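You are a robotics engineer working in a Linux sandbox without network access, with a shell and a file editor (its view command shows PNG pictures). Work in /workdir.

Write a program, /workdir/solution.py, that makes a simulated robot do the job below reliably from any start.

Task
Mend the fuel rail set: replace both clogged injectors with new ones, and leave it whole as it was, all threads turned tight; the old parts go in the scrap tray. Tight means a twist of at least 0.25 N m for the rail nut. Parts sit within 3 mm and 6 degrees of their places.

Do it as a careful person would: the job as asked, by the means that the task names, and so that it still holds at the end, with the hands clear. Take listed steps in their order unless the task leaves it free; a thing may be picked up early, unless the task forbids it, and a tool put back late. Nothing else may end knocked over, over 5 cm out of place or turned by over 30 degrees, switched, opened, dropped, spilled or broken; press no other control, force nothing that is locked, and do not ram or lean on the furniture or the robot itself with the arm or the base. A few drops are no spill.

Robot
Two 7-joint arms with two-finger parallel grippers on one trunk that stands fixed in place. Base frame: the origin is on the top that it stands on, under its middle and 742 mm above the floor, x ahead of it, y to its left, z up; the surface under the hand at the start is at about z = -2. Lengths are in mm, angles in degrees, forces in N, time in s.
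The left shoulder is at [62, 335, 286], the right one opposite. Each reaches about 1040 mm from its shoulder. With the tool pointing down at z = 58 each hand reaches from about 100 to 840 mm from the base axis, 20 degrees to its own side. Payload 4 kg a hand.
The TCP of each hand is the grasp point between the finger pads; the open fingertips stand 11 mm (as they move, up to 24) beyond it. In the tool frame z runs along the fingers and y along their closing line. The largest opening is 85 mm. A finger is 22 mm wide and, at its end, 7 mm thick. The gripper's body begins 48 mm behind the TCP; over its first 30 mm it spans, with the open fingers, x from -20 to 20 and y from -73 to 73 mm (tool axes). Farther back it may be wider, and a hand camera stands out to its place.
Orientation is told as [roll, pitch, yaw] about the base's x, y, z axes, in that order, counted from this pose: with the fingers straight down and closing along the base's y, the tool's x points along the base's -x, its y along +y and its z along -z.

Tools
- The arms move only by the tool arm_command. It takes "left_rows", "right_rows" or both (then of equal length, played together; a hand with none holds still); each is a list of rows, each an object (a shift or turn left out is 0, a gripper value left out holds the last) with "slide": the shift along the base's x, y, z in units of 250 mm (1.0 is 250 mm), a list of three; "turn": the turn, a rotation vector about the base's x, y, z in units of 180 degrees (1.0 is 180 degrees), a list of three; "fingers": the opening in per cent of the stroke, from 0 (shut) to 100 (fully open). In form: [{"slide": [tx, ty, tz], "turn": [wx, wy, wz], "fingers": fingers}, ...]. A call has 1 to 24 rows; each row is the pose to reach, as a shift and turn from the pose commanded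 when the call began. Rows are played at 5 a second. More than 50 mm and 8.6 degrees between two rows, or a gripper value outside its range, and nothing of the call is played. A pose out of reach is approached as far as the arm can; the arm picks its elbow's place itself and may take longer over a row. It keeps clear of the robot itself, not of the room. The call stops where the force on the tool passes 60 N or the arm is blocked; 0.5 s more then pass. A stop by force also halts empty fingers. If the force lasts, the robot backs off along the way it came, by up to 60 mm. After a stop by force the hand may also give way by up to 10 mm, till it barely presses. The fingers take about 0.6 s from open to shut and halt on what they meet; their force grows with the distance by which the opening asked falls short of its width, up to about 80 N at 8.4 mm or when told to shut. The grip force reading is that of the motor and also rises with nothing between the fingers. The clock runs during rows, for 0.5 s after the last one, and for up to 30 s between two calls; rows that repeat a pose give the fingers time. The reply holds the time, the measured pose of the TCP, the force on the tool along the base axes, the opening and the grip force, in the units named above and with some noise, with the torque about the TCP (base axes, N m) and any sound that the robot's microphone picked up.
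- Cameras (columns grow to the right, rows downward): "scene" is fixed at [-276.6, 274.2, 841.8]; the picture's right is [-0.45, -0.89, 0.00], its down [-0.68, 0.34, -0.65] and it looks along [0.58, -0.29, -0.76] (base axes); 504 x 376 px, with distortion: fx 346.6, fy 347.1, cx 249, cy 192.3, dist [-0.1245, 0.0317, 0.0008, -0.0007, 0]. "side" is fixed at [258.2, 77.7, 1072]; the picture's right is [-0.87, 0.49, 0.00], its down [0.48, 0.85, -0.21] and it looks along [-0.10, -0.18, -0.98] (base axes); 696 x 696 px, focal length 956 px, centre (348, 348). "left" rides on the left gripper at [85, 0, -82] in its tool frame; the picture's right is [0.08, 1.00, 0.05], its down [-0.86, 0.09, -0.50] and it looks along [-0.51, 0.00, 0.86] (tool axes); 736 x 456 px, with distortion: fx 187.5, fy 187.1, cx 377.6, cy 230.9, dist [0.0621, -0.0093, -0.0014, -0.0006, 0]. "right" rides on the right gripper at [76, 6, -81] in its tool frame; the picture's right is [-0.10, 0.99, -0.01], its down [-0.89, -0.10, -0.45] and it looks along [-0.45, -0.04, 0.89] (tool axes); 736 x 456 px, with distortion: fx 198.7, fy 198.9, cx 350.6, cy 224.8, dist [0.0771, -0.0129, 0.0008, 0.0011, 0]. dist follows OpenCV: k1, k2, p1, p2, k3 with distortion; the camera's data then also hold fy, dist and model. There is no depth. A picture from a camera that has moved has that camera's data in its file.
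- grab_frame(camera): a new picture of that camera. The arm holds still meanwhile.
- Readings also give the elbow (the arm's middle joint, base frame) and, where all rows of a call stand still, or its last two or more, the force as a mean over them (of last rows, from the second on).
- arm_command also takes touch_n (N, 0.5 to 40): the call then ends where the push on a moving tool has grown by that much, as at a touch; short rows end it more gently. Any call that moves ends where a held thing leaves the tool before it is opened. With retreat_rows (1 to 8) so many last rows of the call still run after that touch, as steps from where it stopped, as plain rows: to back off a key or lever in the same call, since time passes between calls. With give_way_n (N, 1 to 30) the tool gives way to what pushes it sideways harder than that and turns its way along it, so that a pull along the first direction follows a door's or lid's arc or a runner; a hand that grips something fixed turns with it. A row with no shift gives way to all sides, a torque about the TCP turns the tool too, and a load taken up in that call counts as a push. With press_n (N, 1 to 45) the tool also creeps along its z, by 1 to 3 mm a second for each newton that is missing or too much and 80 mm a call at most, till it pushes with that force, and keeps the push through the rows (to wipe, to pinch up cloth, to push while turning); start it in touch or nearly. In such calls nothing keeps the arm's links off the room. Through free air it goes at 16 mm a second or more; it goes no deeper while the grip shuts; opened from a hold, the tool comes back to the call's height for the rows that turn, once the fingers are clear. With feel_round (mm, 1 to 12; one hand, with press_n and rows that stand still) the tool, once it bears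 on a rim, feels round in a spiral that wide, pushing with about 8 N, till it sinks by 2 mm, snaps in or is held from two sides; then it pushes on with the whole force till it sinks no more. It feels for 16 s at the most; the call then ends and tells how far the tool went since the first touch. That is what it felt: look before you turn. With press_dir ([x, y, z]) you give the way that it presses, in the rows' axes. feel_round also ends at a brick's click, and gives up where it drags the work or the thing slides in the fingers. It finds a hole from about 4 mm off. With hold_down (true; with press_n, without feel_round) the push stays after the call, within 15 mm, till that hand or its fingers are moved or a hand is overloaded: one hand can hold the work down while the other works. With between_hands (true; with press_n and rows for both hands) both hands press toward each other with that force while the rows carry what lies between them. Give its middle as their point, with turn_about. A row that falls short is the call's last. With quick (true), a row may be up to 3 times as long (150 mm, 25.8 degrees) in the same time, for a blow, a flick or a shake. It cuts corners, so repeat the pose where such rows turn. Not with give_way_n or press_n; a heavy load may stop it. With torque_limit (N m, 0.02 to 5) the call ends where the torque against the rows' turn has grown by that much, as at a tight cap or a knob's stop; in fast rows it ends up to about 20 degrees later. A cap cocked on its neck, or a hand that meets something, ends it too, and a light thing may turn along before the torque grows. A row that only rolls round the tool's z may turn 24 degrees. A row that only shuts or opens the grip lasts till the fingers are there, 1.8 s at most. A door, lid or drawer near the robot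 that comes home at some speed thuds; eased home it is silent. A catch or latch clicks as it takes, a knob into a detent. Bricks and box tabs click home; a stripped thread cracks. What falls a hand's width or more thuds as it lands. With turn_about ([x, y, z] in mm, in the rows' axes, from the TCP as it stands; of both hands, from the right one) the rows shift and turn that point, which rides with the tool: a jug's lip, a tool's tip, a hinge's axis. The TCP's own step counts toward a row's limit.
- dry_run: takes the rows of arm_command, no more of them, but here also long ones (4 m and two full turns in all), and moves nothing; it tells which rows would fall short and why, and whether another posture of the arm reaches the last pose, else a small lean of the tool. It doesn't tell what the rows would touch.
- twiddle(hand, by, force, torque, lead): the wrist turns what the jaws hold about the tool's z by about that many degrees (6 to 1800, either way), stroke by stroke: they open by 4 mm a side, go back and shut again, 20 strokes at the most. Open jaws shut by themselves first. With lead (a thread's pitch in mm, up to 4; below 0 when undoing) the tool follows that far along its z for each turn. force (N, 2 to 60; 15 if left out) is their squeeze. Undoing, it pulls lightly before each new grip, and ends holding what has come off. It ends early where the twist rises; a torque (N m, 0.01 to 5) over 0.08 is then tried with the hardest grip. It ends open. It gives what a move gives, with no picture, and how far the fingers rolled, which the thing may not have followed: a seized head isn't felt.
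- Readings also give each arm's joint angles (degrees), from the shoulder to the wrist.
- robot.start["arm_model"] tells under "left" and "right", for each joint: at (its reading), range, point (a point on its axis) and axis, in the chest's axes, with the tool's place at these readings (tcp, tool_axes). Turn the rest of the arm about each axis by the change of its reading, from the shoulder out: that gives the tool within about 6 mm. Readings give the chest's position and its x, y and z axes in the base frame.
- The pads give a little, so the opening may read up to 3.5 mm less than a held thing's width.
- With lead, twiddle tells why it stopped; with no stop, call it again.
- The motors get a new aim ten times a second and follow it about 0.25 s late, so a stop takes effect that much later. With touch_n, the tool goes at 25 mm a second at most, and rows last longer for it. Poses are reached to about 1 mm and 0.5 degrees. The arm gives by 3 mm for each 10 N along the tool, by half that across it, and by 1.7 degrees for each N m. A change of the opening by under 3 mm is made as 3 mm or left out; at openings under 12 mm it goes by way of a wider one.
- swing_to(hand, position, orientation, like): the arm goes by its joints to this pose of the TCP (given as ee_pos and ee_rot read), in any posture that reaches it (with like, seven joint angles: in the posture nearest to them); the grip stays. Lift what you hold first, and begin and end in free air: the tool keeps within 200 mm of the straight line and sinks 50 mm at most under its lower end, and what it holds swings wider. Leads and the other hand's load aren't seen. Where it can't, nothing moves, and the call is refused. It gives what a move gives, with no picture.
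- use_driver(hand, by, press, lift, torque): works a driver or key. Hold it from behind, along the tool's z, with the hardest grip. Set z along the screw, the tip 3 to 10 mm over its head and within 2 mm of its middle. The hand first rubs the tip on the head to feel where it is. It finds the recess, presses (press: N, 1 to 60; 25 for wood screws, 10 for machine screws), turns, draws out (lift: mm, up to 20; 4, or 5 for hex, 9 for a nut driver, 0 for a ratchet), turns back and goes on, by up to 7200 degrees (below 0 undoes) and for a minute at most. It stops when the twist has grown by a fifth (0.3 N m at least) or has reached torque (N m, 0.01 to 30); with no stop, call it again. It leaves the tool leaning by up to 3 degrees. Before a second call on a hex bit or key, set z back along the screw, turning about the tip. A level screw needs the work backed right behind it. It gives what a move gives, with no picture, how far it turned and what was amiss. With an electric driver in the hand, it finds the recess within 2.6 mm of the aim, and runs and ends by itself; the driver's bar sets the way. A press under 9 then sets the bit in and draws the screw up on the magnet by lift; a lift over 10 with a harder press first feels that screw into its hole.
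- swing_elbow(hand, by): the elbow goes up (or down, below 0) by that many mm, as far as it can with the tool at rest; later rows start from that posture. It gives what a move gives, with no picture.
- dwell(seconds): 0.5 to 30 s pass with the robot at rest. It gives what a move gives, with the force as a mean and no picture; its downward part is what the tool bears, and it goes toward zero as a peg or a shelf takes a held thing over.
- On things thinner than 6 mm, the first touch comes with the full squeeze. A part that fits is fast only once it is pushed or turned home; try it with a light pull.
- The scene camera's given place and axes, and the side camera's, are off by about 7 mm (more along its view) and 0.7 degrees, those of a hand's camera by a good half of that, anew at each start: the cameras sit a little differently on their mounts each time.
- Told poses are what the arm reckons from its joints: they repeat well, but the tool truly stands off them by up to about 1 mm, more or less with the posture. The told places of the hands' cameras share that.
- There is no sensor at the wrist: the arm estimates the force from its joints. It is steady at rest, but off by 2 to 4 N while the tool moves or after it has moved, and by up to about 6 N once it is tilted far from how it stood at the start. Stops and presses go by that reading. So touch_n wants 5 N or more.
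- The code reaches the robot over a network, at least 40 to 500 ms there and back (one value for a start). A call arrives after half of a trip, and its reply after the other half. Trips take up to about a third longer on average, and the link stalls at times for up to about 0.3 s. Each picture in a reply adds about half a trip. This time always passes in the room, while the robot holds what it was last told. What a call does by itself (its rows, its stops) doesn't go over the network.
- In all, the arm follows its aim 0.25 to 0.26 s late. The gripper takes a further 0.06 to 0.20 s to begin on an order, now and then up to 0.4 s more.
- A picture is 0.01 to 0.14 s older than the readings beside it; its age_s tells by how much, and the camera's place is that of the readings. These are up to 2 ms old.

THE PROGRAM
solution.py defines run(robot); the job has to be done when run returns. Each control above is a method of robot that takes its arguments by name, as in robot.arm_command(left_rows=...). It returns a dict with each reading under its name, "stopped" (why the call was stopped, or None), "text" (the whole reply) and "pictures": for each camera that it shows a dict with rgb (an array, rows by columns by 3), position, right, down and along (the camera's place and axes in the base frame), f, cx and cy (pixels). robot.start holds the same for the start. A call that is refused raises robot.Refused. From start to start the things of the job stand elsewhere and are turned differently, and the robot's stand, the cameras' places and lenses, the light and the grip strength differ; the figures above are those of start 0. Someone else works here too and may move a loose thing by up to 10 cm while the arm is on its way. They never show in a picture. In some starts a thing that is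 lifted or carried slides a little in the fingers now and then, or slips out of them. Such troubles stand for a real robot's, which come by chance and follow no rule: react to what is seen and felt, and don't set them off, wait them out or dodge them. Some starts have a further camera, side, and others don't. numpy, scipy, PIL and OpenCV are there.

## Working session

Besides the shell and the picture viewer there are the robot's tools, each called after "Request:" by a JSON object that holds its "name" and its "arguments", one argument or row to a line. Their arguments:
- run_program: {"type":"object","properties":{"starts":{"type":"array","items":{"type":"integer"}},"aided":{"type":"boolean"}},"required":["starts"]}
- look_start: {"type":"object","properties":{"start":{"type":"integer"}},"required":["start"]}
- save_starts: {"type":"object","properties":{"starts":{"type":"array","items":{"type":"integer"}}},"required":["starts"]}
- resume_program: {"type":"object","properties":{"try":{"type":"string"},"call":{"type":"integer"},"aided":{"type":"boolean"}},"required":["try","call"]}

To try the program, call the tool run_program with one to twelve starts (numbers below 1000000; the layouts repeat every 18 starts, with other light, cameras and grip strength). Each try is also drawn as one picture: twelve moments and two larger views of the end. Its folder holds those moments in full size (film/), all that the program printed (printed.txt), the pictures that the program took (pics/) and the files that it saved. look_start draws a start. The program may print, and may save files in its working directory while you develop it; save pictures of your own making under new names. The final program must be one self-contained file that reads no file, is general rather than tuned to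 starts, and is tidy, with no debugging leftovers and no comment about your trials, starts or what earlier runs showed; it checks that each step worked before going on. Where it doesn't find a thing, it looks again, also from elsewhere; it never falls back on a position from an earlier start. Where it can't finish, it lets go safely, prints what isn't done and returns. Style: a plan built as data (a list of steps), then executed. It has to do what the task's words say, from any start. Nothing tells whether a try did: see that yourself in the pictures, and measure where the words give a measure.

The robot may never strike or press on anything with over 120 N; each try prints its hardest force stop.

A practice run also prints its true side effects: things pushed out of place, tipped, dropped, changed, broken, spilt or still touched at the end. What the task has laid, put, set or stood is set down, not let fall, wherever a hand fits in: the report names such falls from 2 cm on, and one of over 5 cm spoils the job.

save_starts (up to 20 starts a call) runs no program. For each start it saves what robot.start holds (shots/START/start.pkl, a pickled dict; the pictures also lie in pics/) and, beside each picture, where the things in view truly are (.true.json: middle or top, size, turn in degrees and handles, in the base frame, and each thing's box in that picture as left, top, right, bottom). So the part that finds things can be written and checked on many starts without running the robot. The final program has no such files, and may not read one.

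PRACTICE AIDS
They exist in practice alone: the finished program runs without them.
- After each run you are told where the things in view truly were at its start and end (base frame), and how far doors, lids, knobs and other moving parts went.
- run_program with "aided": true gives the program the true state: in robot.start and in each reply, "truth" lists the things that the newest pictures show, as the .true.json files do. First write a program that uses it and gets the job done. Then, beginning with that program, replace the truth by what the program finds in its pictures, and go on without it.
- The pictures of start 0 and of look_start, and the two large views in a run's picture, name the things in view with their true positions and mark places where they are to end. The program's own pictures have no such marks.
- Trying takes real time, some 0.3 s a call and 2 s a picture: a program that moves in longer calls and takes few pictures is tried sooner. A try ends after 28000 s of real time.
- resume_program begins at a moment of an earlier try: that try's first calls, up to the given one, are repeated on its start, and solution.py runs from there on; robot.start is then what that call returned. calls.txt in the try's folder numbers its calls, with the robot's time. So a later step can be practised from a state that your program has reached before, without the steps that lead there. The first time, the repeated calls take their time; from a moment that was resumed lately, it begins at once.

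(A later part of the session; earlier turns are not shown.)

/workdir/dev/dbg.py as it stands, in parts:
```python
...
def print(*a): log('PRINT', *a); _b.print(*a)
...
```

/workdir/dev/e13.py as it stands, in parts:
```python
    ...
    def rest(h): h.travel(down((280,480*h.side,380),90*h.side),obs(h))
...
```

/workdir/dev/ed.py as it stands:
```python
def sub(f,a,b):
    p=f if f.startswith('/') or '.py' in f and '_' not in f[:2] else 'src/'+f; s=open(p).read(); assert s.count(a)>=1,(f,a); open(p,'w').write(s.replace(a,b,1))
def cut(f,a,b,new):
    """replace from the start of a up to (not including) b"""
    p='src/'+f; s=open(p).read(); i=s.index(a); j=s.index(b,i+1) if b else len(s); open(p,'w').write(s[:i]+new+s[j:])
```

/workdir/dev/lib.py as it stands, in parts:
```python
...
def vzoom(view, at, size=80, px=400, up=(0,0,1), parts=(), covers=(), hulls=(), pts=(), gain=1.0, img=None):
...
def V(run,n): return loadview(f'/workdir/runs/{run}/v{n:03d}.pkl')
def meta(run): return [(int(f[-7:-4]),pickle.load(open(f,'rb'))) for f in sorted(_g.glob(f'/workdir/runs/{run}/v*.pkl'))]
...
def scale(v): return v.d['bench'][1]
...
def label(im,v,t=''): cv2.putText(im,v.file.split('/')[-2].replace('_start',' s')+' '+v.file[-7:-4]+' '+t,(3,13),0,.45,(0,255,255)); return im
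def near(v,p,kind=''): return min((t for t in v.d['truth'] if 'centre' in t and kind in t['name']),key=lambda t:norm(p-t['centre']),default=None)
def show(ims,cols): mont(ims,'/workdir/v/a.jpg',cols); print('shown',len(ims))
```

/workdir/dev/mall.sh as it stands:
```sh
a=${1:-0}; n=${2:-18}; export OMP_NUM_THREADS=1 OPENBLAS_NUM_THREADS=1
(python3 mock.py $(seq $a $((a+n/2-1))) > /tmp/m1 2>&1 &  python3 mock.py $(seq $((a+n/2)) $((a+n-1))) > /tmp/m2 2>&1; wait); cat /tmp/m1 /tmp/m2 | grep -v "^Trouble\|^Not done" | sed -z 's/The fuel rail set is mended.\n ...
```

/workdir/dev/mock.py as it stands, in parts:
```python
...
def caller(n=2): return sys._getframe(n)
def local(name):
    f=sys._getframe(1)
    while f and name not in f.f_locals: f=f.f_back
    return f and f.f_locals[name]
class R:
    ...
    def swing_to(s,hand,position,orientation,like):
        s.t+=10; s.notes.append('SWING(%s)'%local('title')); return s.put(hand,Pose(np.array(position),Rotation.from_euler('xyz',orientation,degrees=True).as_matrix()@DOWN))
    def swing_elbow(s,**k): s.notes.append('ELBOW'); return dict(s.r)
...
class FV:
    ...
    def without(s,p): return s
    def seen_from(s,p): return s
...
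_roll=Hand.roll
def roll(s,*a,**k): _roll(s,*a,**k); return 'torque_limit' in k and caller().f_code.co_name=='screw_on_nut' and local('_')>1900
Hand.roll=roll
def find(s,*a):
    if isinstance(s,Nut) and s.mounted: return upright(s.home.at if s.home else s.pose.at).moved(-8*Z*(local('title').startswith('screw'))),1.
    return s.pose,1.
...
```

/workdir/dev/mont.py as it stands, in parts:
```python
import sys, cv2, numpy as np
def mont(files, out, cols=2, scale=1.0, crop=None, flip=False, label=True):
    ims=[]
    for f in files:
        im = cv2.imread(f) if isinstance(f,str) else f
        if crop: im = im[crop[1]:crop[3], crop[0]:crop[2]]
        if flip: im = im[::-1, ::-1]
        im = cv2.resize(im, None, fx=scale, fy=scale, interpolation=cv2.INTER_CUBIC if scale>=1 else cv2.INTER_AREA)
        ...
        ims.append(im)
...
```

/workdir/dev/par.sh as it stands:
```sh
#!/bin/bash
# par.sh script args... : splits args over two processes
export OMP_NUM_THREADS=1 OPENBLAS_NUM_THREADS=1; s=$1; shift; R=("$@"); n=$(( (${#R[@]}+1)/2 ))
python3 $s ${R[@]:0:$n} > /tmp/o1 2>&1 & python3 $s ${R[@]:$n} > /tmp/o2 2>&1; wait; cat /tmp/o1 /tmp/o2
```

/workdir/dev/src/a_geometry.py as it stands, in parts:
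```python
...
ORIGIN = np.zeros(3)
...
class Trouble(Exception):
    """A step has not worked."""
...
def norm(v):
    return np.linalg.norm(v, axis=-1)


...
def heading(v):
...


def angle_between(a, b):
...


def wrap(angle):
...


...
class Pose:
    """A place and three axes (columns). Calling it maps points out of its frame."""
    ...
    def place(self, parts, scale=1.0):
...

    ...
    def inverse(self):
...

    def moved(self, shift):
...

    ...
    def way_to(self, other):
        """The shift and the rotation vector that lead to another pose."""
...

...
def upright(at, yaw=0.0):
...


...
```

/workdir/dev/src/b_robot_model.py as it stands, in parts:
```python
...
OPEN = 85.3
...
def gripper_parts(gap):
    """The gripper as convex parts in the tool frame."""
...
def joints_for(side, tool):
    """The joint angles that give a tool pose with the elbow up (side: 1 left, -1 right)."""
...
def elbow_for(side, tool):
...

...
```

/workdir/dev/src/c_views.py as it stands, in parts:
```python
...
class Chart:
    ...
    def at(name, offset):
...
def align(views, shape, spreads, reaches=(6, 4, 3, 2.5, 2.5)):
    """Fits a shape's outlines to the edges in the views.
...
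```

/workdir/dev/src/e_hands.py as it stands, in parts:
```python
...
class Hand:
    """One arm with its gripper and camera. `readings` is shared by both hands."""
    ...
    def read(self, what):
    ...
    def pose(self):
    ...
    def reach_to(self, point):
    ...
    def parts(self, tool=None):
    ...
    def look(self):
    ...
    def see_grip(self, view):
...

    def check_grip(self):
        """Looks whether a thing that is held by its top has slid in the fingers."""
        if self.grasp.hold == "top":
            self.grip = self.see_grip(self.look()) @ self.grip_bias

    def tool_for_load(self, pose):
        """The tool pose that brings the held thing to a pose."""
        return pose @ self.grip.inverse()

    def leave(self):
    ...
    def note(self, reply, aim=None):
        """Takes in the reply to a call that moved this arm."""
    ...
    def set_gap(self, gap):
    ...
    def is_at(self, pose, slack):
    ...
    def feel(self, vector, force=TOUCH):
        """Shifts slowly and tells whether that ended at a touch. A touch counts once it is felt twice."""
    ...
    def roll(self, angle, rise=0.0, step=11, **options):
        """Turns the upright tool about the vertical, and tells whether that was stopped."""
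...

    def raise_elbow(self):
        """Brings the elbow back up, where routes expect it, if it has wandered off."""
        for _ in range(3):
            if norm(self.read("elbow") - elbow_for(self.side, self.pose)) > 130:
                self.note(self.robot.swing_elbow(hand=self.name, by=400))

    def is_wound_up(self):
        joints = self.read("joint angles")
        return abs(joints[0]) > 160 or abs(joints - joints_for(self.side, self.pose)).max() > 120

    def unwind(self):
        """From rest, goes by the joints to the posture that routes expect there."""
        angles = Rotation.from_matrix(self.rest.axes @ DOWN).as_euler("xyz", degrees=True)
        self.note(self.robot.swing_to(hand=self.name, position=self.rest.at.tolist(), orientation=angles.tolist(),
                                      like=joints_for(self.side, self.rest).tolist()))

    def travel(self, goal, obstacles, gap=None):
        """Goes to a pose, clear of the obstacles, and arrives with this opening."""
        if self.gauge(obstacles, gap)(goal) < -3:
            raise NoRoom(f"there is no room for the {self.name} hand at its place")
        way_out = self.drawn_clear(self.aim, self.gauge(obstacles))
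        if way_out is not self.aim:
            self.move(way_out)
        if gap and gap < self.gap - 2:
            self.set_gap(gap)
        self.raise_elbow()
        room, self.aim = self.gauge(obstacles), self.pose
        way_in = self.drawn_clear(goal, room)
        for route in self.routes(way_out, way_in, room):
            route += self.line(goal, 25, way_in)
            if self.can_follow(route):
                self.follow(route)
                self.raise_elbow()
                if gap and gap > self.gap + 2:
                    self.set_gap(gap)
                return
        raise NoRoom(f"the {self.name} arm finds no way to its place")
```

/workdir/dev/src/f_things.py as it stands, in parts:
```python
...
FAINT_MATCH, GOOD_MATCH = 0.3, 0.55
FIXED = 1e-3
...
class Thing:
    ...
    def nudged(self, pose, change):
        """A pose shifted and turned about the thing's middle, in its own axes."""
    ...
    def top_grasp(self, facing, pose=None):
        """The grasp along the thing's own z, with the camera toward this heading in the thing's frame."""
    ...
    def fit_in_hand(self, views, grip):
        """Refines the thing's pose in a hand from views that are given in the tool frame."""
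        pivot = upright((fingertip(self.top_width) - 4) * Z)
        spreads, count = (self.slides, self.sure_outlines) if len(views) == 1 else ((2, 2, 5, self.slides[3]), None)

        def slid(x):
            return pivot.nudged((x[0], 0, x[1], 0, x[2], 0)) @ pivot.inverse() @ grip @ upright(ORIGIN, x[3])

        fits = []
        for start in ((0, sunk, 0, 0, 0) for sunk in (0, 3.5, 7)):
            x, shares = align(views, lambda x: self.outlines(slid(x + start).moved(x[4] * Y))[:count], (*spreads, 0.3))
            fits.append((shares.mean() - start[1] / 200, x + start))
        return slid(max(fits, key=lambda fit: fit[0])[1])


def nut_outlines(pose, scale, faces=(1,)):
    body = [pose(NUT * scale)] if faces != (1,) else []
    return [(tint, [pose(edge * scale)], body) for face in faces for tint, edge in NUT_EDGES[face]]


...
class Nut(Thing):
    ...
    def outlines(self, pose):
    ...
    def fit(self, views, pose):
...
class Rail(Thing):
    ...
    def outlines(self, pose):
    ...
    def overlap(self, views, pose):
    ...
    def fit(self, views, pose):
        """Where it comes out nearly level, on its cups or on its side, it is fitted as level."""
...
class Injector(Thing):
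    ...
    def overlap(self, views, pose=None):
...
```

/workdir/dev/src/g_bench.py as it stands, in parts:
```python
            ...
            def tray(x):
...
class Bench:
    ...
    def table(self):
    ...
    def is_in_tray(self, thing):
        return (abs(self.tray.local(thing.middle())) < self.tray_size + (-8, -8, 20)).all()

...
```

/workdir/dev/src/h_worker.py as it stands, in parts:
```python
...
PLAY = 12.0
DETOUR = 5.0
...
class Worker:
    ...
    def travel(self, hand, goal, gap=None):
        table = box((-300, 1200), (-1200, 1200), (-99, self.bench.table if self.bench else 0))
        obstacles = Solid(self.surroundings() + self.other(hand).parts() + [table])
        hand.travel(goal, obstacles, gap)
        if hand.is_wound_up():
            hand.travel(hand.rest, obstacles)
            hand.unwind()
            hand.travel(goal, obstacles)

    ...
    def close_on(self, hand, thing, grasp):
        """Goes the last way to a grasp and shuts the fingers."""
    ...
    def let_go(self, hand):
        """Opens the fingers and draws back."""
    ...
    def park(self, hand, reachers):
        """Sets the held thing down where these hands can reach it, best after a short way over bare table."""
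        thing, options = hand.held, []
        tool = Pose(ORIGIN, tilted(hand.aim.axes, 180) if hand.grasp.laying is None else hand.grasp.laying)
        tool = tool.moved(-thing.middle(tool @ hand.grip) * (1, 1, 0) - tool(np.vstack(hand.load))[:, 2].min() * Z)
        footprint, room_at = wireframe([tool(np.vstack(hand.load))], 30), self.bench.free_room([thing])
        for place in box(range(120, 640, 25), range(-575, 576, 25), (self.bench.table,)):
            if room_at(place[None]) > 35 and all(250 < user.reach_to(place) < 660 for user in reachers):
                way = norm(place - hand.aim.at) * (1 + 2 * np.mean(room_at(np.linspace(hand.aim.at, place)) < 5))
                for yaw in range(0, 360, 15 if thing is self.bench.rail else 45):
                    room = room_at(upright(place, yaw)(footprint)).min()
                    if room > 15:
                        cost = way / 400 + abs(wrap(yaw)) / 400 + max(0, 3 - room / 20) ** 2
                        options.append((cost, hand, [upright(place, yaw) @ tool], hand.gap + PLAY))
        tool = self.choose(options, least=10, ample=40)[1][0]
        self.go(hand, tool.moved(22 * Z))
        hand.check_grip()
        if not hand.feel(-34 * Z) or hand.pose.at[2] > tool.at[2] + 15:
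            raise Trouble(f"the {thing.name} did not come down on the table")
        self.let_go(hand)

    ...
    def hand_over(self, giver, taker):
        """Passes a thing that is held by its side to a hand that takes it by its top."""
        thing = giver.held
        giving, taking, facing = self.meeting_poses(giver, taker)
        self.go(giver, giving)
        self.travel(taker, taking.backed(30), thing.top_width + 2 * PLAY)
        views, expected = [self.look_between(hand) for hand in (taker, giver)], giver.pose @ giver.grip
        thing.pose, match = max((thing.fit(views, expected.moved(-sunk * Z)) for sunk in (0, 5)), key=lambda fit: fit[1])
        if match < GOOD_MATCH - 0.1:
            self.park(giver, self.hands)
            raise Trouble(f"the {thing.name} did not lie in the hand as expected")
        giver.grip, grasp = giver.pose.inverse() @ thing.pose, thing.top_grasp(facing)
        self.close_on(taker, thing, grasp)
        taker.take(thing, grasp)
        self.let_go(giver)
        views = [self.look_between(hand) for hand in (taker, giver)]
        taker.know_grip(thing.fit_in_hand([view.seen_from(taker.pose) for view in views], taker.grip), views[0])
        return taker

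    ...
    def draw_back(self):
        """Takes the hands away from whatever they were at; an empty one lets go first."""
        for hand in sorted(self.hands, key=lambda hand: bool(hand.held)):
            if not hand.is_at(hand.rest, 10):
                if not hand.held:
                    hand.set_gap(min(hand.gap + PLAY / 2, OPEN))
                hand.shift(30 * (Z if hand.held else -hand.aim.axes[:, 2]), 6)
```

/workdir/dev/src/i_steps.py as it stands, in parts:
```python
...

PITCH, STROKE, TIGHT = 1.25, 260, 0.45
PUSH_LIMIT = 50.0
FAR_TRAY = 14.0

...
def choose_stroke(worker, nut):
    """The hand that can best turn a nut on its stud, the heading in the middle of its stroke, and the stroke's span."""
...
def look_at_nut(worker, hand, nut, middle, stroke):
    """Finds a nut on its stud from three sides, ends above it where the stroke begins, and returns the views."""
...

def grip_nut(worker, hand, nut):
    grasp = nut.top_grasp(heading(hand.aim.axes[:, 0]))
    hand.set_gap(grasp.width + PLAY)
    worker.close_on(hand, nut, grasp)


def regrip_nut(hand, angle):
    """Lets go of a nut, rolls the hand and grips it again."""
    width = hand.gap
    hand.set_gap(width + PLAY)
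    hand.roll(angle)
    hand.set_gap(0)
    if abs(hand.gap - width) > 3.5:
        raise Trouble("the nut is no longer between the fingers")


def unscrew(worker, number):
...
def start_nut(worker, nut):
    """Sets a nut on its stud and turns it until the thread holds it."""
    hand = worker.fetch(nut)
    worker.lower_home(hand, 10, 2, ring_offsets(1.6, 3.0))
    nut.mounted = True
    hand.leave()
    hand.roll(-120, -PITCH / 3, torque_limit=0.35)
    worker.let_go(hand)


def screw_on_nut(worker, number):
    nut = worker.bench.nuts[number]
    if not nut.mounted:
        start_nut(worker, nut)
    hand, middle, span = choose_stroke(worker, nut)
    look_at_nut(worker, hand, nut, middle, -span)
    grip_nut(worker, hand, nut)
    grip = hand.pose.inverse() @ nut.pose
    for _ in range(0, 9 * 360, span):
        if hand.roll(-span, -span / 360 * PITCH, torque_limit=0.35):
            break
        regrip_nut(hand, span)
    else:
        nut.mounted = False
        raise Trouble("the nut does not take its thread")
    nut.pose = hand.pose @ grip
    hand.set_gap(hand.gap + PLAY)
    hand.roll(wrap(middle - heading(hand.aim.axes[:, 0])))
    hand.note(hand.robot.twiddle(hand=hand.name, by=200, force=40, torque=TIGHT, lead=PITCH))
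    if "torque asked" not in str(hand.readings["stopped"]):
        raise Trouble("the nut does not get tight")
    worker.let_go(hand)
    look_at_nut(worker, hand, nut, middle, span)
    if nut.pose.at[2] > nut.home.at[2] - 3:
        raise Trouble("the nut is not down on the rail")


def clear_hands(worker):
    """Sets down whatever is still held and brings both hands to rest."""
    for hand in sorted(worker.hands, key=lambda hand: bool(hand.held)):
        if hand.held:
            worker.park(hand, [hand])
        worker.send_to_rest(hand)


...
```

```bash
cd /workdir/dev; python3 - <<'E'
from ed import *
f='i_steps.py'
sub(f,'PITCH, STROKE, TIGHT = 1.25, 260, 0.45\nPUSH_LIMIT = 50.0\n','PITCH, STROKE = 1.25, 260\nPUSH_LIMIT, TWIST_LIMIT = 50.0, 0.6\n')
cut(f,'def grip_nut','def regrip_nut','''def grip_nut(worker, hand, nut, higher=0.0):
    grasp = nut.top_grasp(heading(hand.aim.axes[:, 0]), nut.pose.moved(higher * Z))
    hand.set_gap(grasp.width + PLAY)
    worker.close_on(hand, nut, grasp)


''')
sub(f,'hand.roll(-120, -PITCH / 3, torque_limit=0.35)','hand.roll(-120, -PITCH / 3, torque_limit=TWIST_LIMIT)')
cut(f,'def screw_on_nut','def clear_hands','''def turn_down(worker, hand, nut, span, height):
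    """Turns a nut from this height over its seat until the twist limit is reached, or else past the turns that it needs."""
    grip_nut(worker, hand, nut, 3)
    grip, lowest = hand.pose.inverse() @ nut.pose, hand.aim.at[2] - max(height, 0)
    for _ in range(0, int(max(height + 0.5, 2) / PITCH * 360), span):
        if hand.roll(-span, max(-span / 360 * PITCH, lowest - hand.aim.at[2]), torque_limit=TWIST_LIMIT):
            break
        regrip_nut(hand, span)
    nut.pose = hand.pose @ grip
    worker.let_go(hand)


def screw_on_nut(worker, number):
    """Turns a nut down in rounds. It is tight once a whole round with the hardest grip no longer sinks it."""
    nut, seat, last = worker.bench.nuts[number], worker.bench.studs[number][2], np.inf
    if not nut.mounted:
        start_nut(worker, nut)
    hand, middle, span = choose_stroke(worker, nut)
    look_at_nut(worker, hand, nut, middle, -span)
    while nut.pose.at[2] < last - 0.9:
        last = nut.pose.at[2]
        turn_down(worker, hand, nut, span, last - seat)
        look_at_nut(worker, hand, nut, middle, -span)
    if nut.pose.at[2] > seat + 3.5:
        unscrew(worker, number)
        raise Trouble("the nut does not go down on the rail")


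''')
f='h_worker.py'
sub(f,'if hand.is_wound_up():','if hand.is_wound_up() and not hand.held:')
sub(f,'''            if room_at(place[None]) > 35 and all(250 < user.reach_to(place) < 660 for user in reachers):
                way = norm(place - hand.aim.at) * (1 + 2 * np.mean(room_at(np.linspace(hand.aim.at, place)) < 5))
''','''            if room_at(place[None]) > 35 and 250 < hand.reach_to(place) < 700:
                way = norm(place - hand.aim.at) * (1 + 2 * np.mean(room_at(np.linspace(hand.aim.at, place)) < 5))
                missed = sum(not 250 < user.reach_to(place) < 660 for user in reachers)
''')
sub(f,'cost = way / 400 + abs(wrap(yaw)) / 400 + max(0, 3 - room / 20) ** 2','cost = (way + abs(wrap(yaw))) / 400 + max(0, 3 - room / 20) ** 2 + 2 * DETOUR * missed')
sub(f,'"""Sets the held thing down where these hands can reach it, best after a short way over bare table."""','"""Sets the held thing down, best where these hands can reach it and after a short way over bare table."""')
sub(f,'if not hand.feel(-34 * Z) or hand.pose.at[2] > tool.at[2] + 15:','if not hand.feel(-34 * Z):')
sub(f,'''            hand.check_grip()
            tool = hand.tool_for_load(home)
''','''            if not hand.check_grip():
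                raise Trouble(f"the {thing.name} has turned in the fingers")
            tool = hand.tool_for_load(home)
''')
sub(f,'''        thing.pose, match = max((thing.fit(views, expected.moved(-sunk * Z)) for sunk in (0, 5)), key=lambda fit: fit[1])
        if match < GOOD_MATCH - 0.1:
''','''        firm, slid = (thing.fit(views, expected.moved(-sunk * Z)) for sunk in (0, 5))
        thing.pose, match = slid if slid[1] > firm[1] + 0.06 else firm
        if match < FAINT_MATCH - 0.1:
''')
sub(f,'''        """Takes the hands away from whatever they were at; an empty one lets go first."""
        for hand in sorted(self.hands, key=lambda hand: bool(hand.held)):
            if not hand.is_at(hand.rest, 10):
                if not hand.held:
                    hand.set_gap(min(hand.gap + PLAY / 2, OPEN))
''','''        """Takes the hands away from whatever they were at. An empty one lets go first; a load is to be gripped anew."""
        for hand in sorted(self.hands, key=lambda hand: bool(hand.held)):
            if not hand.is_at(hand.rest, 10):
                if hand.held:
                    hand.grasp.hold = "awkward"
                else:
                    hand.set_gap(min(hand.gap + PLAY / 2, OPEN))
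''')
f='e_hands.py'
cut(f,'    def check_grip','    def tool_for_load','''    def check_grip(self):
        """Looks how far a thing that is held by its top has slid in the fingers, and tells whether it is still held so."""
        if abs(self.gap - self.held_gap) > 2.5:
            self.grasp.hold = "awkward"
        if self.grasp.hold == "top":
            self.grip = self.see_grip(self.look()) @ self.grip_bias
        return self.grasp.hold == "top"

''')
cut(f,'    def raise_elbow','    def is_wound_up','''    def ease_posture(self):
        """Rolls the wrist back from beyond half a turn and brings the elbow up, which is where routes expect them."""
        wrist = self.read("joint angles")[6]
        if abs(wrist - joints_for(self.side, self.pose)[6]) > 260:
            self.roll(0.3 * wrist * self.side)
        for _ in range(3):
            if norm(self.read("elbow") - elbow_for(self.side, self.pose)) > 130:
                self.note(self.robot.swing_elbow(hand=self.name, by=400))

''')
s=open('src/'+f).read().replace('self.raise_elbow()','self.ease_posture()'); open('src/'+f,'w').write(s)
sub(f,'''        self.note(self.robot.swing_to(hand=self.name, position=self.rest.at.tolist(), orientation=angles.tolist(),
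                                      like=joints_for(self.side, self.rest).tolist()))
''','''        with contextlib.suppress(self.robot.Refused):
            self.note(self.robot.swing_to(hand=self.name, position=self.rest.at.tolist(), orientation=angles.tolist(),
                                          like=joints_for(self.side, self.rest).tolist()))
''')
f='f_things.py'
cut(f,'        spreads, count = (self.slides','\n\ndef nut_outlines','''        spreads, count = (*self.slides, 0.3, FIXED), self.sure_outlines
        if len(views) > 1:
            spreads, count = (2, 2, 5, self.slides[3], 0.3, 3), None

        def slid(x):
            return pivot.nudged((x[0], 0, x[1], x[5], x[2], 0)) @ pivot.inverse() @ grip @ upright(ORIGIN, x[3])

        fits = []
        for start in ((0, sunk, 0, 0, 0, 0) for sunk in (0, 3.5, 7)):
            x, shares = align(views, lambda x: self.outlines(slid(x + start).moved(x[4] * Y))[:count], spreads)
            fits.append((shares.mean() - start[1] / 200, x + start))
        return slid(max(fits, key=lambda fit: fit[0])[1])
''')
f='g_bench.py'
sub(f,'(abs(self.tray.local(thing.middle())) < self.tray_size + (-8, -8, 20)).all()','(abs(self.tray.local(thing.middle())) < self.tray_size - 8)[:2].all()')
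E
grep -n "unwind" ../runs/021*/log.txt | cut -c1-220; for r in 36 40 47; do n=$(grep -m1 unwind ../runs/021_start$r/log.txt | awk '{print substr($2,2)}'); Q=1 W=200 ./lg.sh 021_start$r $((n-2)) $((n-1)) | sed 's/ F \[[^]]*\]//'; done; ls t*.py
```

```text
../runs/021_start36/log.txt:20:  63.9 #24    R unwind<travel<go [ 369.8 -540.1  380.1] [  0.1   0.2 119.8] g 85.2 F [-2  0  1] q [-32   8   2  84   0  88 -26]
../runs/021_start40/log.txt:12:  36.4 #12    L unwind<travel<go [370.1 540.  380. ] [  -0.2    0.  -120. ] g 85.3 F [ 1  1 -1] q [-32   8   3  84   0  88 -25]
../runs/021_start47/log.txt:575:1045.8 #578    L unwind<travel<hand_over [369.9 540.3 379.9] [  -0.2    0.1 -120. ] g 46.4 F [-1  1  0] q [-32   8   3  84   0  88 -25]
#23 R follow<travel<travel [369.8 -540.5 379.3] [0.1 0.3 119.9] g 85.2 q [114 -9 146 85 5 87 -28]
#11 L follow<travel<travel [370.1 540.5 380.1] [-0.1 0.1 -119.9] g 85.3 q [114 -9 146 85 5 88 -28]
#577 L follow<travel<travel [369.6 540. 379.7] [0.3 -0.2 -120.2] g 46.4 q [114 -9 147 85 4 88 -27]
t1.py
t10.py
t11.py
t12.py
t2.py
t3.py
t4.py
t5.py
t6.py
t7.py
t8.py
t9.py
truth.py
```

```bash
cd /workdir/dev; sed -n 60,120p lib.py | cut -c1-220; grep -B12 -A1 "SEE injector fit_in_hand" ../runs/021_start45/log.txt | grep "SEE\|look_between" | cut -c1-210 | sed -n 1,22p
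```

```text
        if x%(2*step)==0: cv2.putText(im,str(int(x)),(1,i-1),0,.35,(0,0,255))
    return im
def V(run,n): return loadview(f'/workdir/runs/{run}/v{n:03d}.pkl')
def meta(run): return [(int(f[-7:-4]),pickle.load(open(f,'rb'))) for f in sorted(_g.glob(f'/workdir/runs/{run}/v*.pkl'))]
def runs(p): return [f.split('/')[-1] for f in sorted(_g.glob(f'/workdir/runs/{p}_start*'))]
def sel(p,who='',tag=''): return [V(r,n) for r in runs(p) for n,d in meta(r) if who in d['who'] and tag in (d['tag'] or '')]
def held(v): return v.tool@Pose(*v.d['held'][v.hand][1])
def scale(v): return v.d['bench'][1]
def frame(v): return Pose(*v.d['bench'][0])
def label(im,v,t=''): cv2.putText(im,v.file.split('/')[-2].replace('_start',' s')+' '+v.file[-7:-4]+' '+t,(3,13),0,.45,(0,255,255)); return im
def near(v,p,kind=''): return min((t for t in v.d['truth'] if 'centre' in t and kind in t['name']),key=lambda t:norm(p-t['centre']),default=None)
def show(ims,cols): mont(ims,'/workdir/v/a.jpg',cols); print('shown',len(ims))
 481.5 #211 SEE injector fit_in_hand [239.1 213.5  64.2] yaw -96.7 tilt 0.4 | err [ 0.1  0.5 -0.8] yaw -95.0 tilt 0 grip [ 0.6  0.  76.2] chg [0.5 0.  0.4] [0.  0.5 1.3] cpu 0.1
 511.6 #226 SEE injector find match 0.75 [ 200.9 -186.1   15.9] yaw -62.8 tilt 83.9 | err [ 0.9 -0.1 10.9] yaw 124.0 tilt 90 cpu 0.5
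 533.4 #237 SEE injector fit_in_hand [227.1  78.4  64. ] yaw -96.8 tilt 0.8 | err [ 0.1 -0.6 -1. ] yaw -95.0 tilt 0 grip [ 0.4  0.  77.4] chg [0.7 0.  0.6] [0.  0.7 1.9] cpu 0.1
 653.4 #287    view 32 right look<look_between<hand_over
 653.4 #288    view 33 left look<look_between<hand_over
 653.4 #288 SEE injector fit match 0.70 [290.6 -25.9 293.7] yaw 23.1 tilt 74.6 | err [-0.4  2.1  0.7] yaw 23.0 tilt 74 cpu 0.1
 653.4 #288 SEE injector fit match 0.71 [293.4 -26.8 289.6] yaw 15.9 tilt 77.5 | err [ 2.4  1.2 -3.4] yaw 23.0 tilt 74 cpu 0.1
 660.4 #292 SEE injector fit_in_hand [291.4 -27.7 296.8] yaw 15.9 tilt 92.2 | err [1.4 0.3 3.8] yaw 23.0 tilt 74 grip [-15.    0.   72.9] chg [-14.9   0.   -4.3] [ -1.3 -15.3  10. ] cpu 0.0
 664.1 #295    view 35 right look<look_between<hand_over
 664.1 #296    view 36 left look<look_between<hand_over
 664.1 #296 SEE injector fit_in_hand [293.8 -27.  288.7] yaw 16.3 tilt 75.4 | err [ 5.8  1.  -3.3] yaw 23.0 tilt 74 grip [ 2.1  0.  77. ] chg [ 2.2  0.  -0.2] [-0.   2.1 -2. ] cpu 0.2
 664.1 #296 SEE injector fit_in_hand [292.3 -24.4 289. ] yaw 14.7 tilt 77.8 | err [ 4.3  3.6 -3. ] yaw 23.0 tilt 74 grip [-0.4  0.  79.5] chg [-2.5  0.   2.5] [ 0.1 -2.5  7.1] cpu 0.0
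 683.5 #303 SEE injector fit_in_hand [246.9 214.9  96.2] yaw -109.9 tilt 15.9 | err [ 0.9 -3.1  2.2] yaw -103.0 tilt 8 grip [-13.3   0.   72.3] chg [-15.4   0.   -4.6] [ -1.5 -15.7  15.2] cpu 0.0
 691.3 #308 SEE injector fit_in_hand [238.9 213.3  82.1] yaw -102.2 tilt 2.8 | err [-0.1 -2.7  3.1] yaw -97.0 tilt 15 grip [-8.2  0.  72. ] chg [-10.3   0.   -5. ] [ -0.8 -10.4  15.3] cpu 0.0
 700.0 #314 SEE injector fit_in_hand [237.1 214.4  81.8] yaw -103.9 tilt 0.4 | err [-0.9 -2.6  3.8] yaw -96.0 tilt 11 grip [-5.5  0.  71.7] chg [-7.6  0.  -5.3] [-0.5 -7.7 16.9] cpu 0.0
 708.7 #320 SEE injector fit_in_hand [243.8 214.   81.4] yaw -102.4 tilt 4.5 | err [-0.2 -3.   3.4] yaw -94.0 tilt 9 grip [-7.6  0.  71.6] chg [-9.7  0.  -5.4] [-0.9 -9.9 17.3] cpu 0.0
 716.1 #325 SEE injector fit_in_hand [237.6 212.7  73.4] yaw -75.6 tilt 1.3 | err [-1.4 -5.3 -4.6] yaw -94.0 tilt 10 grip [-6.4  0.  80. ] chg [-8.5  0.   3. ] [ 0.4 -8.7 -9.5] cpu 0.1
 724.6 #330 SEE injector fit_in_hand [246.3 211.2  85.6] yaw -127.3 tilt 10.9 | err [ 1.3 -3.8  0.6] yaw -121.0 tilt 10 grip [-14.3   0.   73.4] chg [-16.4   0.   -3.6] [ -1.8 -16.8  15.9] cpu 0.0
 732.7 #335 SEE injector fit_in_hand [239.5 215.1  83.3] yaw -101.5 tilt 2.7 | err [ 1.5 -2.9  2.3] yaw -96.0 tilt 16 grip [-9.4  0.  72.2] chg [-11.5   0.   -4.8] [ -1.  -11.7  15.2] cpu 0.1
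 741.2 #341 SEE injector fit_in_hand [240.8 211.8  80.5] yaw -102.0 tilt 5.0 | err [ 1.8 -2.2  2.5] yaw -97.0 tilt 12 grip [-11.7   0.   72.2] chg [-13.8   0.   -4.7] [ -1.3 -14.1  14.8] cpu 0.0
 748.8 #346 SEE injector fit_in_hand [236.3 213.4  82.4] yaw -101.8 tilt 1.9 | err [ 1.3 -2.6  3.4] yaw -97.0 tilt 14 grip [-10.9   0.   71.2] chg [-13.    0.   -5.8] [ -1.2 -13.2  14.6] cpu 0.0
 757.2 #352 SEE injector fit_in_hand [245.8 213.6  79.3] yaw -101.9 tilt 4.5 | err [ 2.8 -2.4  1.3] yaw -97.0 tilt 13 grip [-12.6   0.   72.5] chg [-14.7   0.   -4.5] [ -1.4 -15.   14.4] cpu 0.0
```

```bash
cd /workdir/dev; cat > t13.py <<'E'
from lib import *
import sys
def err(v,P,s):
    c=P(np.array((0,-5,32))*s); t=near(v,c,'injector'); return '%s dyaw %.0f dtilt %.0f'%((c-t['centre']).round(1),wrap(heading(P.axes[:,0])-t['yaw']),angle_between(P.axes[:,2],Z)-t['tilt'])
def between(v):
    o='left' if v.hand=='right' else 'right'; h=Hand.__new__(Hand); h.name=o; h.readings=v.d['readings']
    w=v.without(h.pose.place(gripper_parts(h.gap))); return w
ims=[]
for r in sys.argv[1:]:
    M=[(n,d) for n,d in meta(r) if 'look_between' in d['who']]
    for (n,d),(m,e) in zip(M[::2],M[1::2]):
        if list(d['held'])==[d['hand']] and d['held'][d['hand']][0]=='injector':
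            vs=[V(r,n),V(r,m)]; s=scale(vs[0]); inj=Injector(None,s); g=Pose(*d['held'][d['hand']][1]); T=vs[0].tool
            g2=inj.fit_in_hand([between(v).seen_from(T) for v in vs],g)
            print(r,n,'before',err(vs[1],T@g,s),'| after',err(vs[1],T@g2,s),g.way_to(g2)[1].round(0))
            if len(sys.argv)==2:
                for v in vs: ims.append(label(vzoom(v,inj.middle(T@g2),100,400,parts=inj.parts(T@g2)),v))
if ims: show(ims,2)
E
./par.sh t13.py $(ls ../runs | grep ^021); python3 t13.py 021_start45 >/dev/null
```

```text
021_start36 35 before [-0.6  2.3  1.6] dyaw -1 dtilt -1 | after [-0.7  0.8  1. ] dyaw 1 dtilt -3 [ 2. -3. -2.]
021_start36 55 before [ 2.3  2.7 -0.3] dyaw 3 dtilt 4 | after [-0.4  0.5  0.1] dyaw 1 dtilt -2 [-0. -7.  3.]
021_start37 35 before [1.3 1.7 0.3] dyaw 0 dtilt -0 | after [ 0.4  2.3 -0.2] dyaw -0 dtilt -0 [-1. -0.  2.]
021_start37 50 before [ 2.4  0.6 -0.5] dyaw -1 dtilt 4 | after [ 0.7 -0.3 -0.6] dyaw -1 dtilt -0 [-0. -5. -0.]
021_start38 35 before [ 0.7 -1.2  0.5] dyaw 1 dtilt 1 | after [ 0.3 -0.6  0.3] dyaw 1 dtilt -1 [-0.  2.  0.]
021_start38 45 before [-0.   0.9 -0.1] dyaw 0 dtilt 0 | after [-0.4  1.1 -0.4] dyaw -1 dtilt 0 [0. 0. 0.]
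021_start39 35 before [-0.4 -0.2  0.6] dyaw 0 dtilt -1 | after [-0.1 -0.7 -0.3] dyaw -0 dtilt 0 [-0. -1.  1.]
021_start39 45 before [-0.6 -0.9 -1.1] dyaw -3 dtilt 1 | after [ 0.  -1.  -0.8] dyaw -2 dtilt 1 [-1. -1. -1.]
021_start40 35 before [ 0.3 -2.2 -1.6] dyaw 1 dtilt 1 | after [ 0.2 -1.1 -1.1] dyaw 0 dtilt 0 [-2.  0.  1.]
021_start40 45 before [ 0.4 -2.2 -0.8] dyaw 3 dtilt -0 | after [ 0.3 -1.4 -1.1] dyaw 0 dtilt -1 [-1. -1.  2.]
021_start45 35 before [ 5.   1.7 -2.9] dyaw -7 dtilt 3 | after [ 3.1  3.2 -3.8] dyaw -5 dtilt -2 [-3.  5.  2.]
021_start45 83 before [-0.4  1.4  0. ] dyaw -1 dtilt -1 | after [-0.7  1.   0.2] dyaw -1 dtilt -0 [-1. -1.  1.]
021_start47 59 before [ 1.7  0.2 -0.4] dyaw 2 dtilt 3 | after [ 0.4  0.2 -0.3] dyaw 1 dtilt -0 [-2. -2.  1.]
021_start47 72 before [ 1.4 -1.5 -2.8] dyaw 1 dtilt 1 | after [ 1.3 -1.8 -2.4] dyaw 1 dtilt 1 [ 1. -1. -0.]
021_start49 46 before [-0.5  1.4 -1. ] dyaw -7 dtilt 0 | after [-1.   1.4  0.1] dyaw -4 dtilt 0 [ 0.  0. -2.]
021_start50 35 before [0.2 0.2 0.5] dyaw -0 dtilt -1 | after [-0.1 -0.3  0.7] dyaw 0 dtilt 0 [ 1. -3. -1.]
021_start50 45 before [ 0.1  1.3 -0.2] dyaw -1 dtilt -1 | after [-0.  -0.2 -0.4] dyaw 1 dtilt 1 [ 2. -3. -2.]
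021_start53 35 before [-0.3  1.6 -1.8] dyaw -16 dtilt -1 | after [ 0.2  0.7 -1. ] dyaw -7 dtilt -0 [ 1. -1. -2.]
021_start53 45 before [ 0.4 -0.4  0.4] dyaw 4 dtilt -1 | after [ 0.2 -0.4  0.4] dyaw 1 dtilt -1 [0. 1. 1.]
```

View /workdir/v/a.jpg

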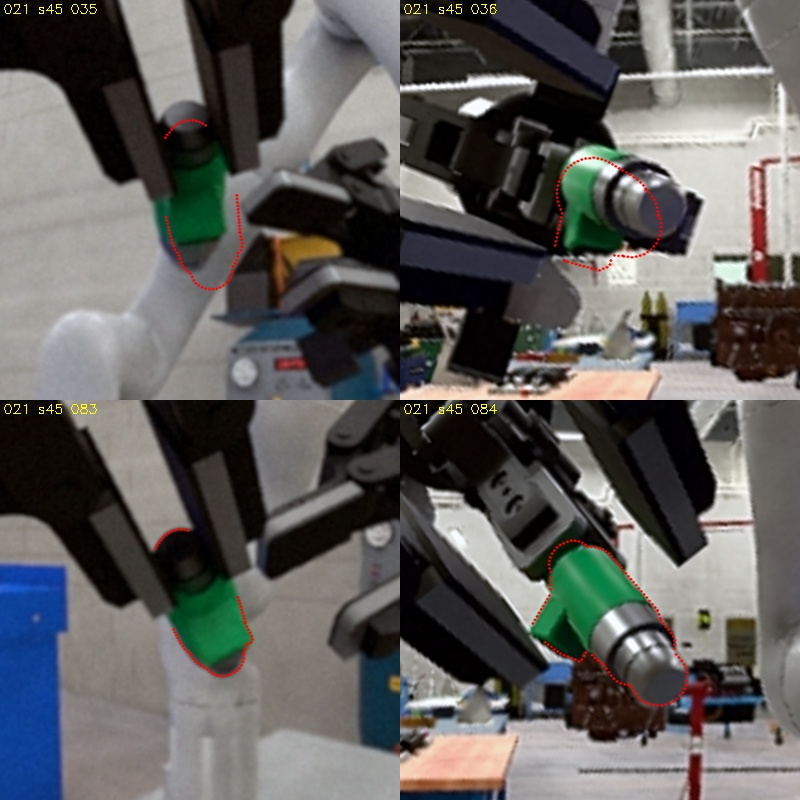

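```bash
cd /workdir/dev; cat > t14.py <<'E'
exec(open('t13.py').read().split('ims=[]')[0])
for r in sys.argv[1:]:
    M=[(n,d) for n,d in meta(r) if 'look_between' in d['who']]
    for (n,d),(m,e) in zip(M[::2],M[1::2]):
        if list(d['held'].values())[0][0]=='injector':
            h=list(d['held'])[0]; vs=[V(r,n),V(r,m)]; s=scale(vs[0]); inj=Injector(None,s); g=Pose(*d['held'][h][1]); T=vs[h!=d['hand']].tool; B=[between(v) for v in vs]
            P=T@g; f0=inj.fit(B,P)
            fs=[inj.fit(B,P.moved(4*sg*a)) for a in np.eye(3) for sg in (-1,1)]
            f1=max(fs,key=lambda f:f[1])
            o=''
            if h==d['hand']: g2=inj.fit_in_hand([v.seen_from(T) for v in B],g); o='| inhand ov %.2f %s'%(inj.overlap(B,T@g2),err(vs[1],T@g2,s))
            print(r[9:],n,'after' if o else 'pre  ','%.2f'%f0[1],err(vs[1],f0[0],s),'| multi %.2f'%f1[1],err(vs[1],f1[0],s),o)
E
./par.sh t14.py $(ls ../runs | grep ^021) | sed 's/  */ /g; s/dyaw /y/g; s/dtilt /t/g' | sort -k3,3 -s
```

```text
36 35 after 0.61 [0.5 2.4 1.3] y-1 t0 | multi 0.75 [-0.8 0.9 1.1] y1 t-4 | inhand ov 0.85 [-0.7 0.8 1. ] y1 t-3
36 55 after 0.72 [ 0.7 1.8 -0. ] y2 t2 | multi 0.82 [-0.5 0.6 0.2] y1 t-2 | inhand ov 0.86 [-0.4 0.5 0.1] y1 t-2
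37 35 after 0.87 [ 0.4 2.3 -0.2] y-0 t-0 | multi 0.87 [ 0.4 2.3 -0.2] y-0 t-0 | inhand ov 0.93 [ 0.4 2.3 -0.2] y-0 t-0
37 50 after 0.80 [ 0.6 -0.3 -0.7] y-1 t-0 | multi 0.80 [ 0.6 -0.3 -0.7] y-0 t-0 | inhand ov 0.85 [ 0.7 -0.3 -0.6] y-1 t-0
38 35 after 0.72 [ 0.2 -0.5 0.3] y1 t-1 | multi 0.72 [ 0.2 -0.5 0.3] y1 t-1 | inhand ov 0.79 [ 0.3 -0.6 0.3] y1 t-1
38 45 after 0.88 [-0.4 1.2 -0.3] y-1 t0 | multi 0.89 [-0.4 1.2 -0.3] y-1 t0 | inhand ov 0.94 [-0.4 1.1 -0.4] y-1 t0
39 35 after 0.68 [ 0.1 -1. -0.3] y0 t-0 | multi 0.68 [ 0. -0.8 -0.3] y0 t0 | inhand ov 0.66 [-0.1 -0.7 -0.3] y-0 t0
39 45 after 0.83 [ 0. -1. -0.9] y-2 t1 | multi 0.83 [ 0. -1.1 -0.9] y-2 t1 | inhand ov 0.89 [ 0. -1. -0.8] y-2 t1
40 35 after 0.88 [ 0.3 -1.1 -1.1] y0 t0 | multi 0.88 [ 0.2 -1.1 -1.1] y-0 t0 | inhand ov 0.94 [ 0.2 -1.1 -1.1] y0 t0
40 45 after 0.89 [ 0.2 -1.4 -1.1] y1 t-1 | multi 0.89 [ 0.2 -1.4 -1.2] y1 t-1 | inhand ov 0.93 [ 0.3 -1.4 -1.1] y0 t-1
45 35 after 0.47 [ 1.9 1.8 -5. ] y-9 t2 | multi 0.73 [-0.9 3.1 -0.9] y-0 t4 | inhand ov 0.67 [ 3.1 3.2 -3.8] y-5 t-2
45 83 after 0.80 [-0.6 1. 0.3] y-1 t-0 | multi 0.81 [-0.6 1. 0.3] y-1 t-0 | inhand ov 0.89 [-0.7 1. 0.2] y-1 t-0
47 59 after 0.77 [ 0.3 0.2 -0.3] y1 t-0 | multi 0.78 [ 0.3 0.3 -0.2] y1 t-0 | inhand ov 0.88 [ 0.4 0.2 -0.3] y1 t-0
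47 72 after 0.66 [ 0.9 -1. -1.7] y2 t0 | multi 0.67 [ 0.9 -1.4 -2. ] y2 t1 | inhand ov 0.76 [ 1.3 -1.8 -2.4] y1 t1
49 46 after 0.81 [-0.8 1.5 0.3] y-7 t-1 | multi 0.81 [-0.8 1.5 0.3] y-7 t-1 | inhand ov 0.90 [-1. 1.4 0.1] y-4 t0
50 35 after 0.79 [-0.1 -0.4 0.7] y0 t-0 | multi 0.80 [-0.1 -0.4 0.7] y0 t-0 | inhand ov 0.86 [-0.1 -0.3 0.7] y0 t0
50 45 after 0.82 [-0. -0.3 -0.4] y1 t1 | multi 0.82 [ 0. -0.3 -0.4] y1 t1 | inhand ov 0.85 [-0. -0.2 -0.4] y1 t1
53 35 after 0.90 [ 0.4 0.8 -0.7] y-10 t-1 | multi 0.89 [ 0.4 0.8 -0.7] y-13 t-1 | inhand ov 0.92 [ 0.2 0.7 -1. ] y-7 t-0
53 45 after 0.85 [ 0.1 -0.4 0.5] y0 t-1 | multi 0.85 [ 0.1 -0.4 0.5] y0 t-1 | inhand ov 0.91 [ 0.2 -0.4 0.4] y1 t-1
36 32 pre 0.57 [-0.4 2.5 0.7] y-2 t-1 | multi 0.67 [-0.8 0.8 -0.8] y-0 t-1 
36 52 pre 0.61 [ 1.6 2.9 -0.1] y3 t4 | multi 0.78 [-0.2 0.7 0.5] y1 t-1 
37 32 pre 0.86 [ 0.8 1.3 -0.6] y0 t-0 | multi 0.86 [ 0.8 1.3 -0.6] y1 t-0 
37 47 pre 0.61 [ 2.8 1.4 -1.5] y-1 t4 | multi 0.80 [ 0.6 0.4 -1.3] y-0 t-0 
38 32 pre 0.67 [ 0. -1.4 -0.4] y1 t1 | multi 0.68 [ 0.1 -1.5 -0.4] y1 t1 
38 42 pre 0.87 [-0.2 1.2 -0. ] y-0 t-0 | multi 0.87 [-0.2 1.2 -0. ] y-0 t-0 
39 32 pre 0.82 [-0.2 -0.6 0.2] y0 t-1 | multi 0.84 [-0.2 -0.1 0.3] y-0 t-1 
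39 42 pre 0.83 [ 0.1 -1.1 -1. ] y-1 t-0 | multi 0.84 [ 0.1 -1. -0.8] y-1 t-1 
40 32 pre 0.81 [-0.3 -1.6 -1.6] y2 t-0 | multi 0.81 [-0.3 -1.6 -1.6] y2 t0 
40 42 pre 0.85 [-0. -1.7 -1.1] y3 t-0 | multi 0.85 [-0. -1.7 -1.1] y3 t-0 
45 32 pre 0.72 [-0.1 1.7 0.6] y0 t0 | multi 0.73 [-0.4 1.9 0.9] y1 t1 
45 80 pre 0.72 [-0.6 1.3 -0.8] y-1 t-1 | multi 0.73 [-0.6 1.2 -0.7] y-1 t-1 
47 56 pre 0.70 [ 0.8 0.2 -0.2] y3 t3 | multi 0.73 [ 0.4 -0.1 -0.1] y2 t2 
47 69 pre 0.64 [ 2.4 -0.9 -2.4] y1 t3 | multi 0.65 [ 2.5 -1. -2.5] y1 t3 
49 43 pre 0.81 [-0.9 1. -0.2] y-6 t-0 | multi 0.83 [-0.8 1. -0.3] y-9 t-0 
50 32 pre 0.71 [ 0.1 -1. 0.8] y-0 t-1 | multi 0.74 [-0.3 -1.3 0.3] y0 t-0 
50 42 pre 0.71 [ 0.4 -0.4 0.8] y-1 t-1 | multi 0.76 [-0.4 -0.8 0. ] y2 t1 
53 32 pre 0.88 [ 0.1 1.4 -0.1] y-17 t-1 | multi 0.88 [ 0.1 1.4 -0.1] y-17 t-1 
53 42 pre 0.88 [-0.5 -0.1 -0. ] y4 t-1 | multi 0.87 [-0.5 -0.1 -0. ] y4 t-1 
```

```bash
cd /workdir/dev; python3 - <<'E'
from ed import *
f='f_things.py'
cut(f,'        spreads, count = (*self.slides','\n\ndef nut_outlines','''        spreads, count, offsets = (*self.slides, 0.3, FIXED), self.sure_outlines, (0,)
        if len(views) > 1:
            spreads, count, offsets = (2, 2, 5, self.slides[3], 0.3, 3), None, (0, -4, 4)

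        def slid(x):
            return pivot.nudged((x[0], 0, x[1], x[5], x[2], 0)) @ pivot.inverse() @ grip @ upright(ORIGIN, x[3])

        fits = []
        for aside, sunk, tilt in itertools.product(offsets, (0, 3.5, 7), offsets):
            start = (aside, sunk, 0, 0, 0, 2 * tilt)
            x, shares = align(views, lambda x: self.outlines(slid(x + start).moved(x[4] * Y))[:count], spreads)
            fits.append((shares.mean() - norm(start) / 200, x + start))
        return slid(max(fits, key=lambda fit: fit[0])[1])
''')
E
./par.sh t13.py $(ls ../runs | grep ^021) | cut -d'|' -f2; sed -n '/^def align/,/^def [a-z]*(/p' src/c_views.py
```

```text
 after [-0.7  0.8  1. ] dyaw 1 dtilt -3 [ 2. -3. -2.]
 after [-0.5  0.6  0.3] dyaw 1 dtilt -2 [-0. -7.  2.]
 after [ 0.4  2.3 -0.2] dyaw -0 dtilt -0 [-1. -0.  2.]
 after [ 0.7 -0.3 -0.6] dyaw -1 dtilt -0 [-0. -5. -0.]
 after [ 0.4 -0.6  0.1] dyaw 1 dtilt -0 [-0.  1.  0.]
 after [-0.4  1.1 -0.4] dyaw -1 dtilt 0 [0. 0. 0.]
 after [-0.3 -0.9 -0.1] dyaw 0 dtilt 0 [-1. -1.  1.]
 after [ 0.  -1.  -0.8] dyaw -2 dtilt 1 [-1. -1. -1.]
 after [ 0.2 -1.1 -1.1] dyaw 0 dtilt 0 [-2.  0.  1.]
 after [ 0.3 -1.4 -1.1] dyaw 0 dtilt -1 [-1. -1.  2.]
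 after [ 0.  -0.1  0.2] dyaw -1 dtilt -0 [-8.  2.  6.]
 after [-0.7  1.   0.2] dyaw -1 dtilt -0 [-1. -1.  1.]
 after [ 0.4  0.2 -0.3] dyaw 1 dtilt -0 [-2. -2.  1.]
 after [ 1.3 -1.8 -2.4] dyaw 1 dtilt 1 [ 1. -1. -0.]
 after [-1.   1.4  0.1] dyaw -4 dtilt 0 [ 0.  0. -2.]
 after [-0.1 -0.3  0.7] dyaw 0 dtilt 0 [ 1. -3. -1.]
 after [-0.  -0.2 -0.4] dyaw 1 dtilt 1 [ 2. -3. -2.]
 after [ 0.2  0.7 -1. ] dyaw -7 dtilt -0 [ 1. -1. -2.]
 after [ 0.2 -0.4  0.4] dyaw 1 dtilt -1 [0. 1. 1.]
def align(views, shape, spreads, reaches=(6, 4, 3, 2.5, 2.5)):
    """Fits a shape's outlines to the edges in the views.

    shape(x) lists (tint, parts, covers); each x is expected within its spread of zero.
    Returns x and, for each outline, the share of it that then lies on an edge.
    """
    spreads = np.array(spreads, float)
    x = np.zeros(len(spreads))
    shares = np.zeros(len(shape(x)))
    for reach in reaches:
        shapes = [shape(x)] + [shape(x + step) for step in np.diag(spreads * 1e-3)]
        slopes, misses, strengths, owners = [], [], [], []
        for (k, (tint, parts, covers)), view in itertools.product(enumerate(shapes[0]), views):
            weights, normals = outline(view, parts, covers)
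            if len(weights) < 4:
                continue
            pixels = view.project(weights @ np.array([np.vstack(version[k][1]) for version in shapes]))
            edges, strength = find_edges(view, tint, pixels[0], normals, reach)
            slopes.append(((pixels[1:] - pixels[0]) * normals).sum(2).T * 1e3)
            misses.append(((edges - pixels[0]) * normals).sum(1))
            strengths.append(np.clip(strength / max(np.percentile(strength, 60), 8.0), 0, 1))
            owners += [k] * len(weights)
        if not slopes:
            break
        slopes, misses, strengths = np.vstack(slopes), np.concatenate(misses), np.concatenate(strengths)
        change = np.zeros(len(x))
        for slack in np.geomspace(reach / 2, reach / 6, 5):
            weighted = slopes.T * strengths ** 2 / (1 + ((misses - slopes @ change) / slack) ** 2)
            change = np.linalg.solve(weighted @ slopes + np.eye(len(x)), weighted @ misses - x / spreads)
        x = x + change * spreads
        on_edge = (abs(misses - slopes @ change) < 1.0) & (strengths > 0.35)
        shares = np.bincount(owners, on_edge, len(shares)) / np.maximum(np.bincount(owners, None, len(shares)), 1)
    return x, shares


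def overlap(views, tint, parts, covers=()):
```

```bash
cd /workdir/dev; python3 - <<'E'
from ed import *
f='h_worker.py'
sub(f,'''        firm, slid = (thing.fit(views, expected.moved(-sunk * Z)) for sunk in (0, 5))
        thing.pose, match = slid if slid[1] > firm[1] + 0.06 else firm
''','''        fits = [thing.fit(views, expected.moved(4 * way)) for way in (ORIGIN, X, -X, Y, -Y, Z, -Z)]
        thing.pose, match = max(fits, key=lambda fit: fit[1])
''')
sub('mock.py',"caller().f_code.co_name=='screw_on_nut' and local('_')>1900","caller().f_code.co_name=='turn_down' and local('_')>1900")
sub('mock.py',"return upright(s.home.at if s.home else s.pose.at).moved(-8*Z*(local('title').startswith('screw'))),1.","return upright(s.pose.at),1.")
E
bash mall.sh; ./mk.sh
```

```text
0 ok sim 1106 cpu 17 S55/0s S39/4s r:side r25 r:side r4
1 ok sim 1117 cpu 13 l:side r14 S18/0s r:side r4 S21/0s
2 ok sim 1085 cpu 13 ELBOW ELBOW ELBOW l:side r8 l:side r20 S30/0s S26/0s
3 ok sim 1114 cpu 12 l:side r26 r:side r22
4 ok sim 1147 cpu 13 r:side r22 r:side r5 S24/0s S20/0s
5 ok sim 1133 cpu 13 S36/0s r:side r31 l:side r9
6 ok sim 1135 cpu 13 S33/0s r:side r6 r:side r26
7 ok sim 1211 cpu 16 S30/0s r:awkward r13 l:side r18 S39/0s r:side r32 S43/0s
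8 ok sim 1122 cpu 13 r:side r3 r:side r55
9 ok sim 1198 cpu 15 ELBOW ELBOW ELBOW S32/0s r:awkward r21 S26/0s l:side r9 l:side r28 S41/0s
10 ok sim 1125 cpu 13 l:side r14 r:side r9
11 ok sim 1102 cpu 12 r:side r30 l:side r6
12 ok sim 1124 cpu 12 r:side r34 S35/0s r:side r25 S21/0s
13 ok sim 1092 cpu 10 S25/0s S37/0s S32/0s r:side r11
14 ok sim 1145 cpu 13 S44/0s S35/0s r:side r1 r:side r6 S30/0s S23/0s S23/0s
15 ok sim 1113 cpu 12 r:side r31 r:side r36
16 ok sim 1110 cpu 12 l:side r7 r:side r4 S21/0s
17 ok sim 1160 cpu 14 S34/0s S33/0s l:side r3 r:side r24 S45/0s S35/0s S35/0s
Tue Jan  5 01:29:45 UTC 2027
```

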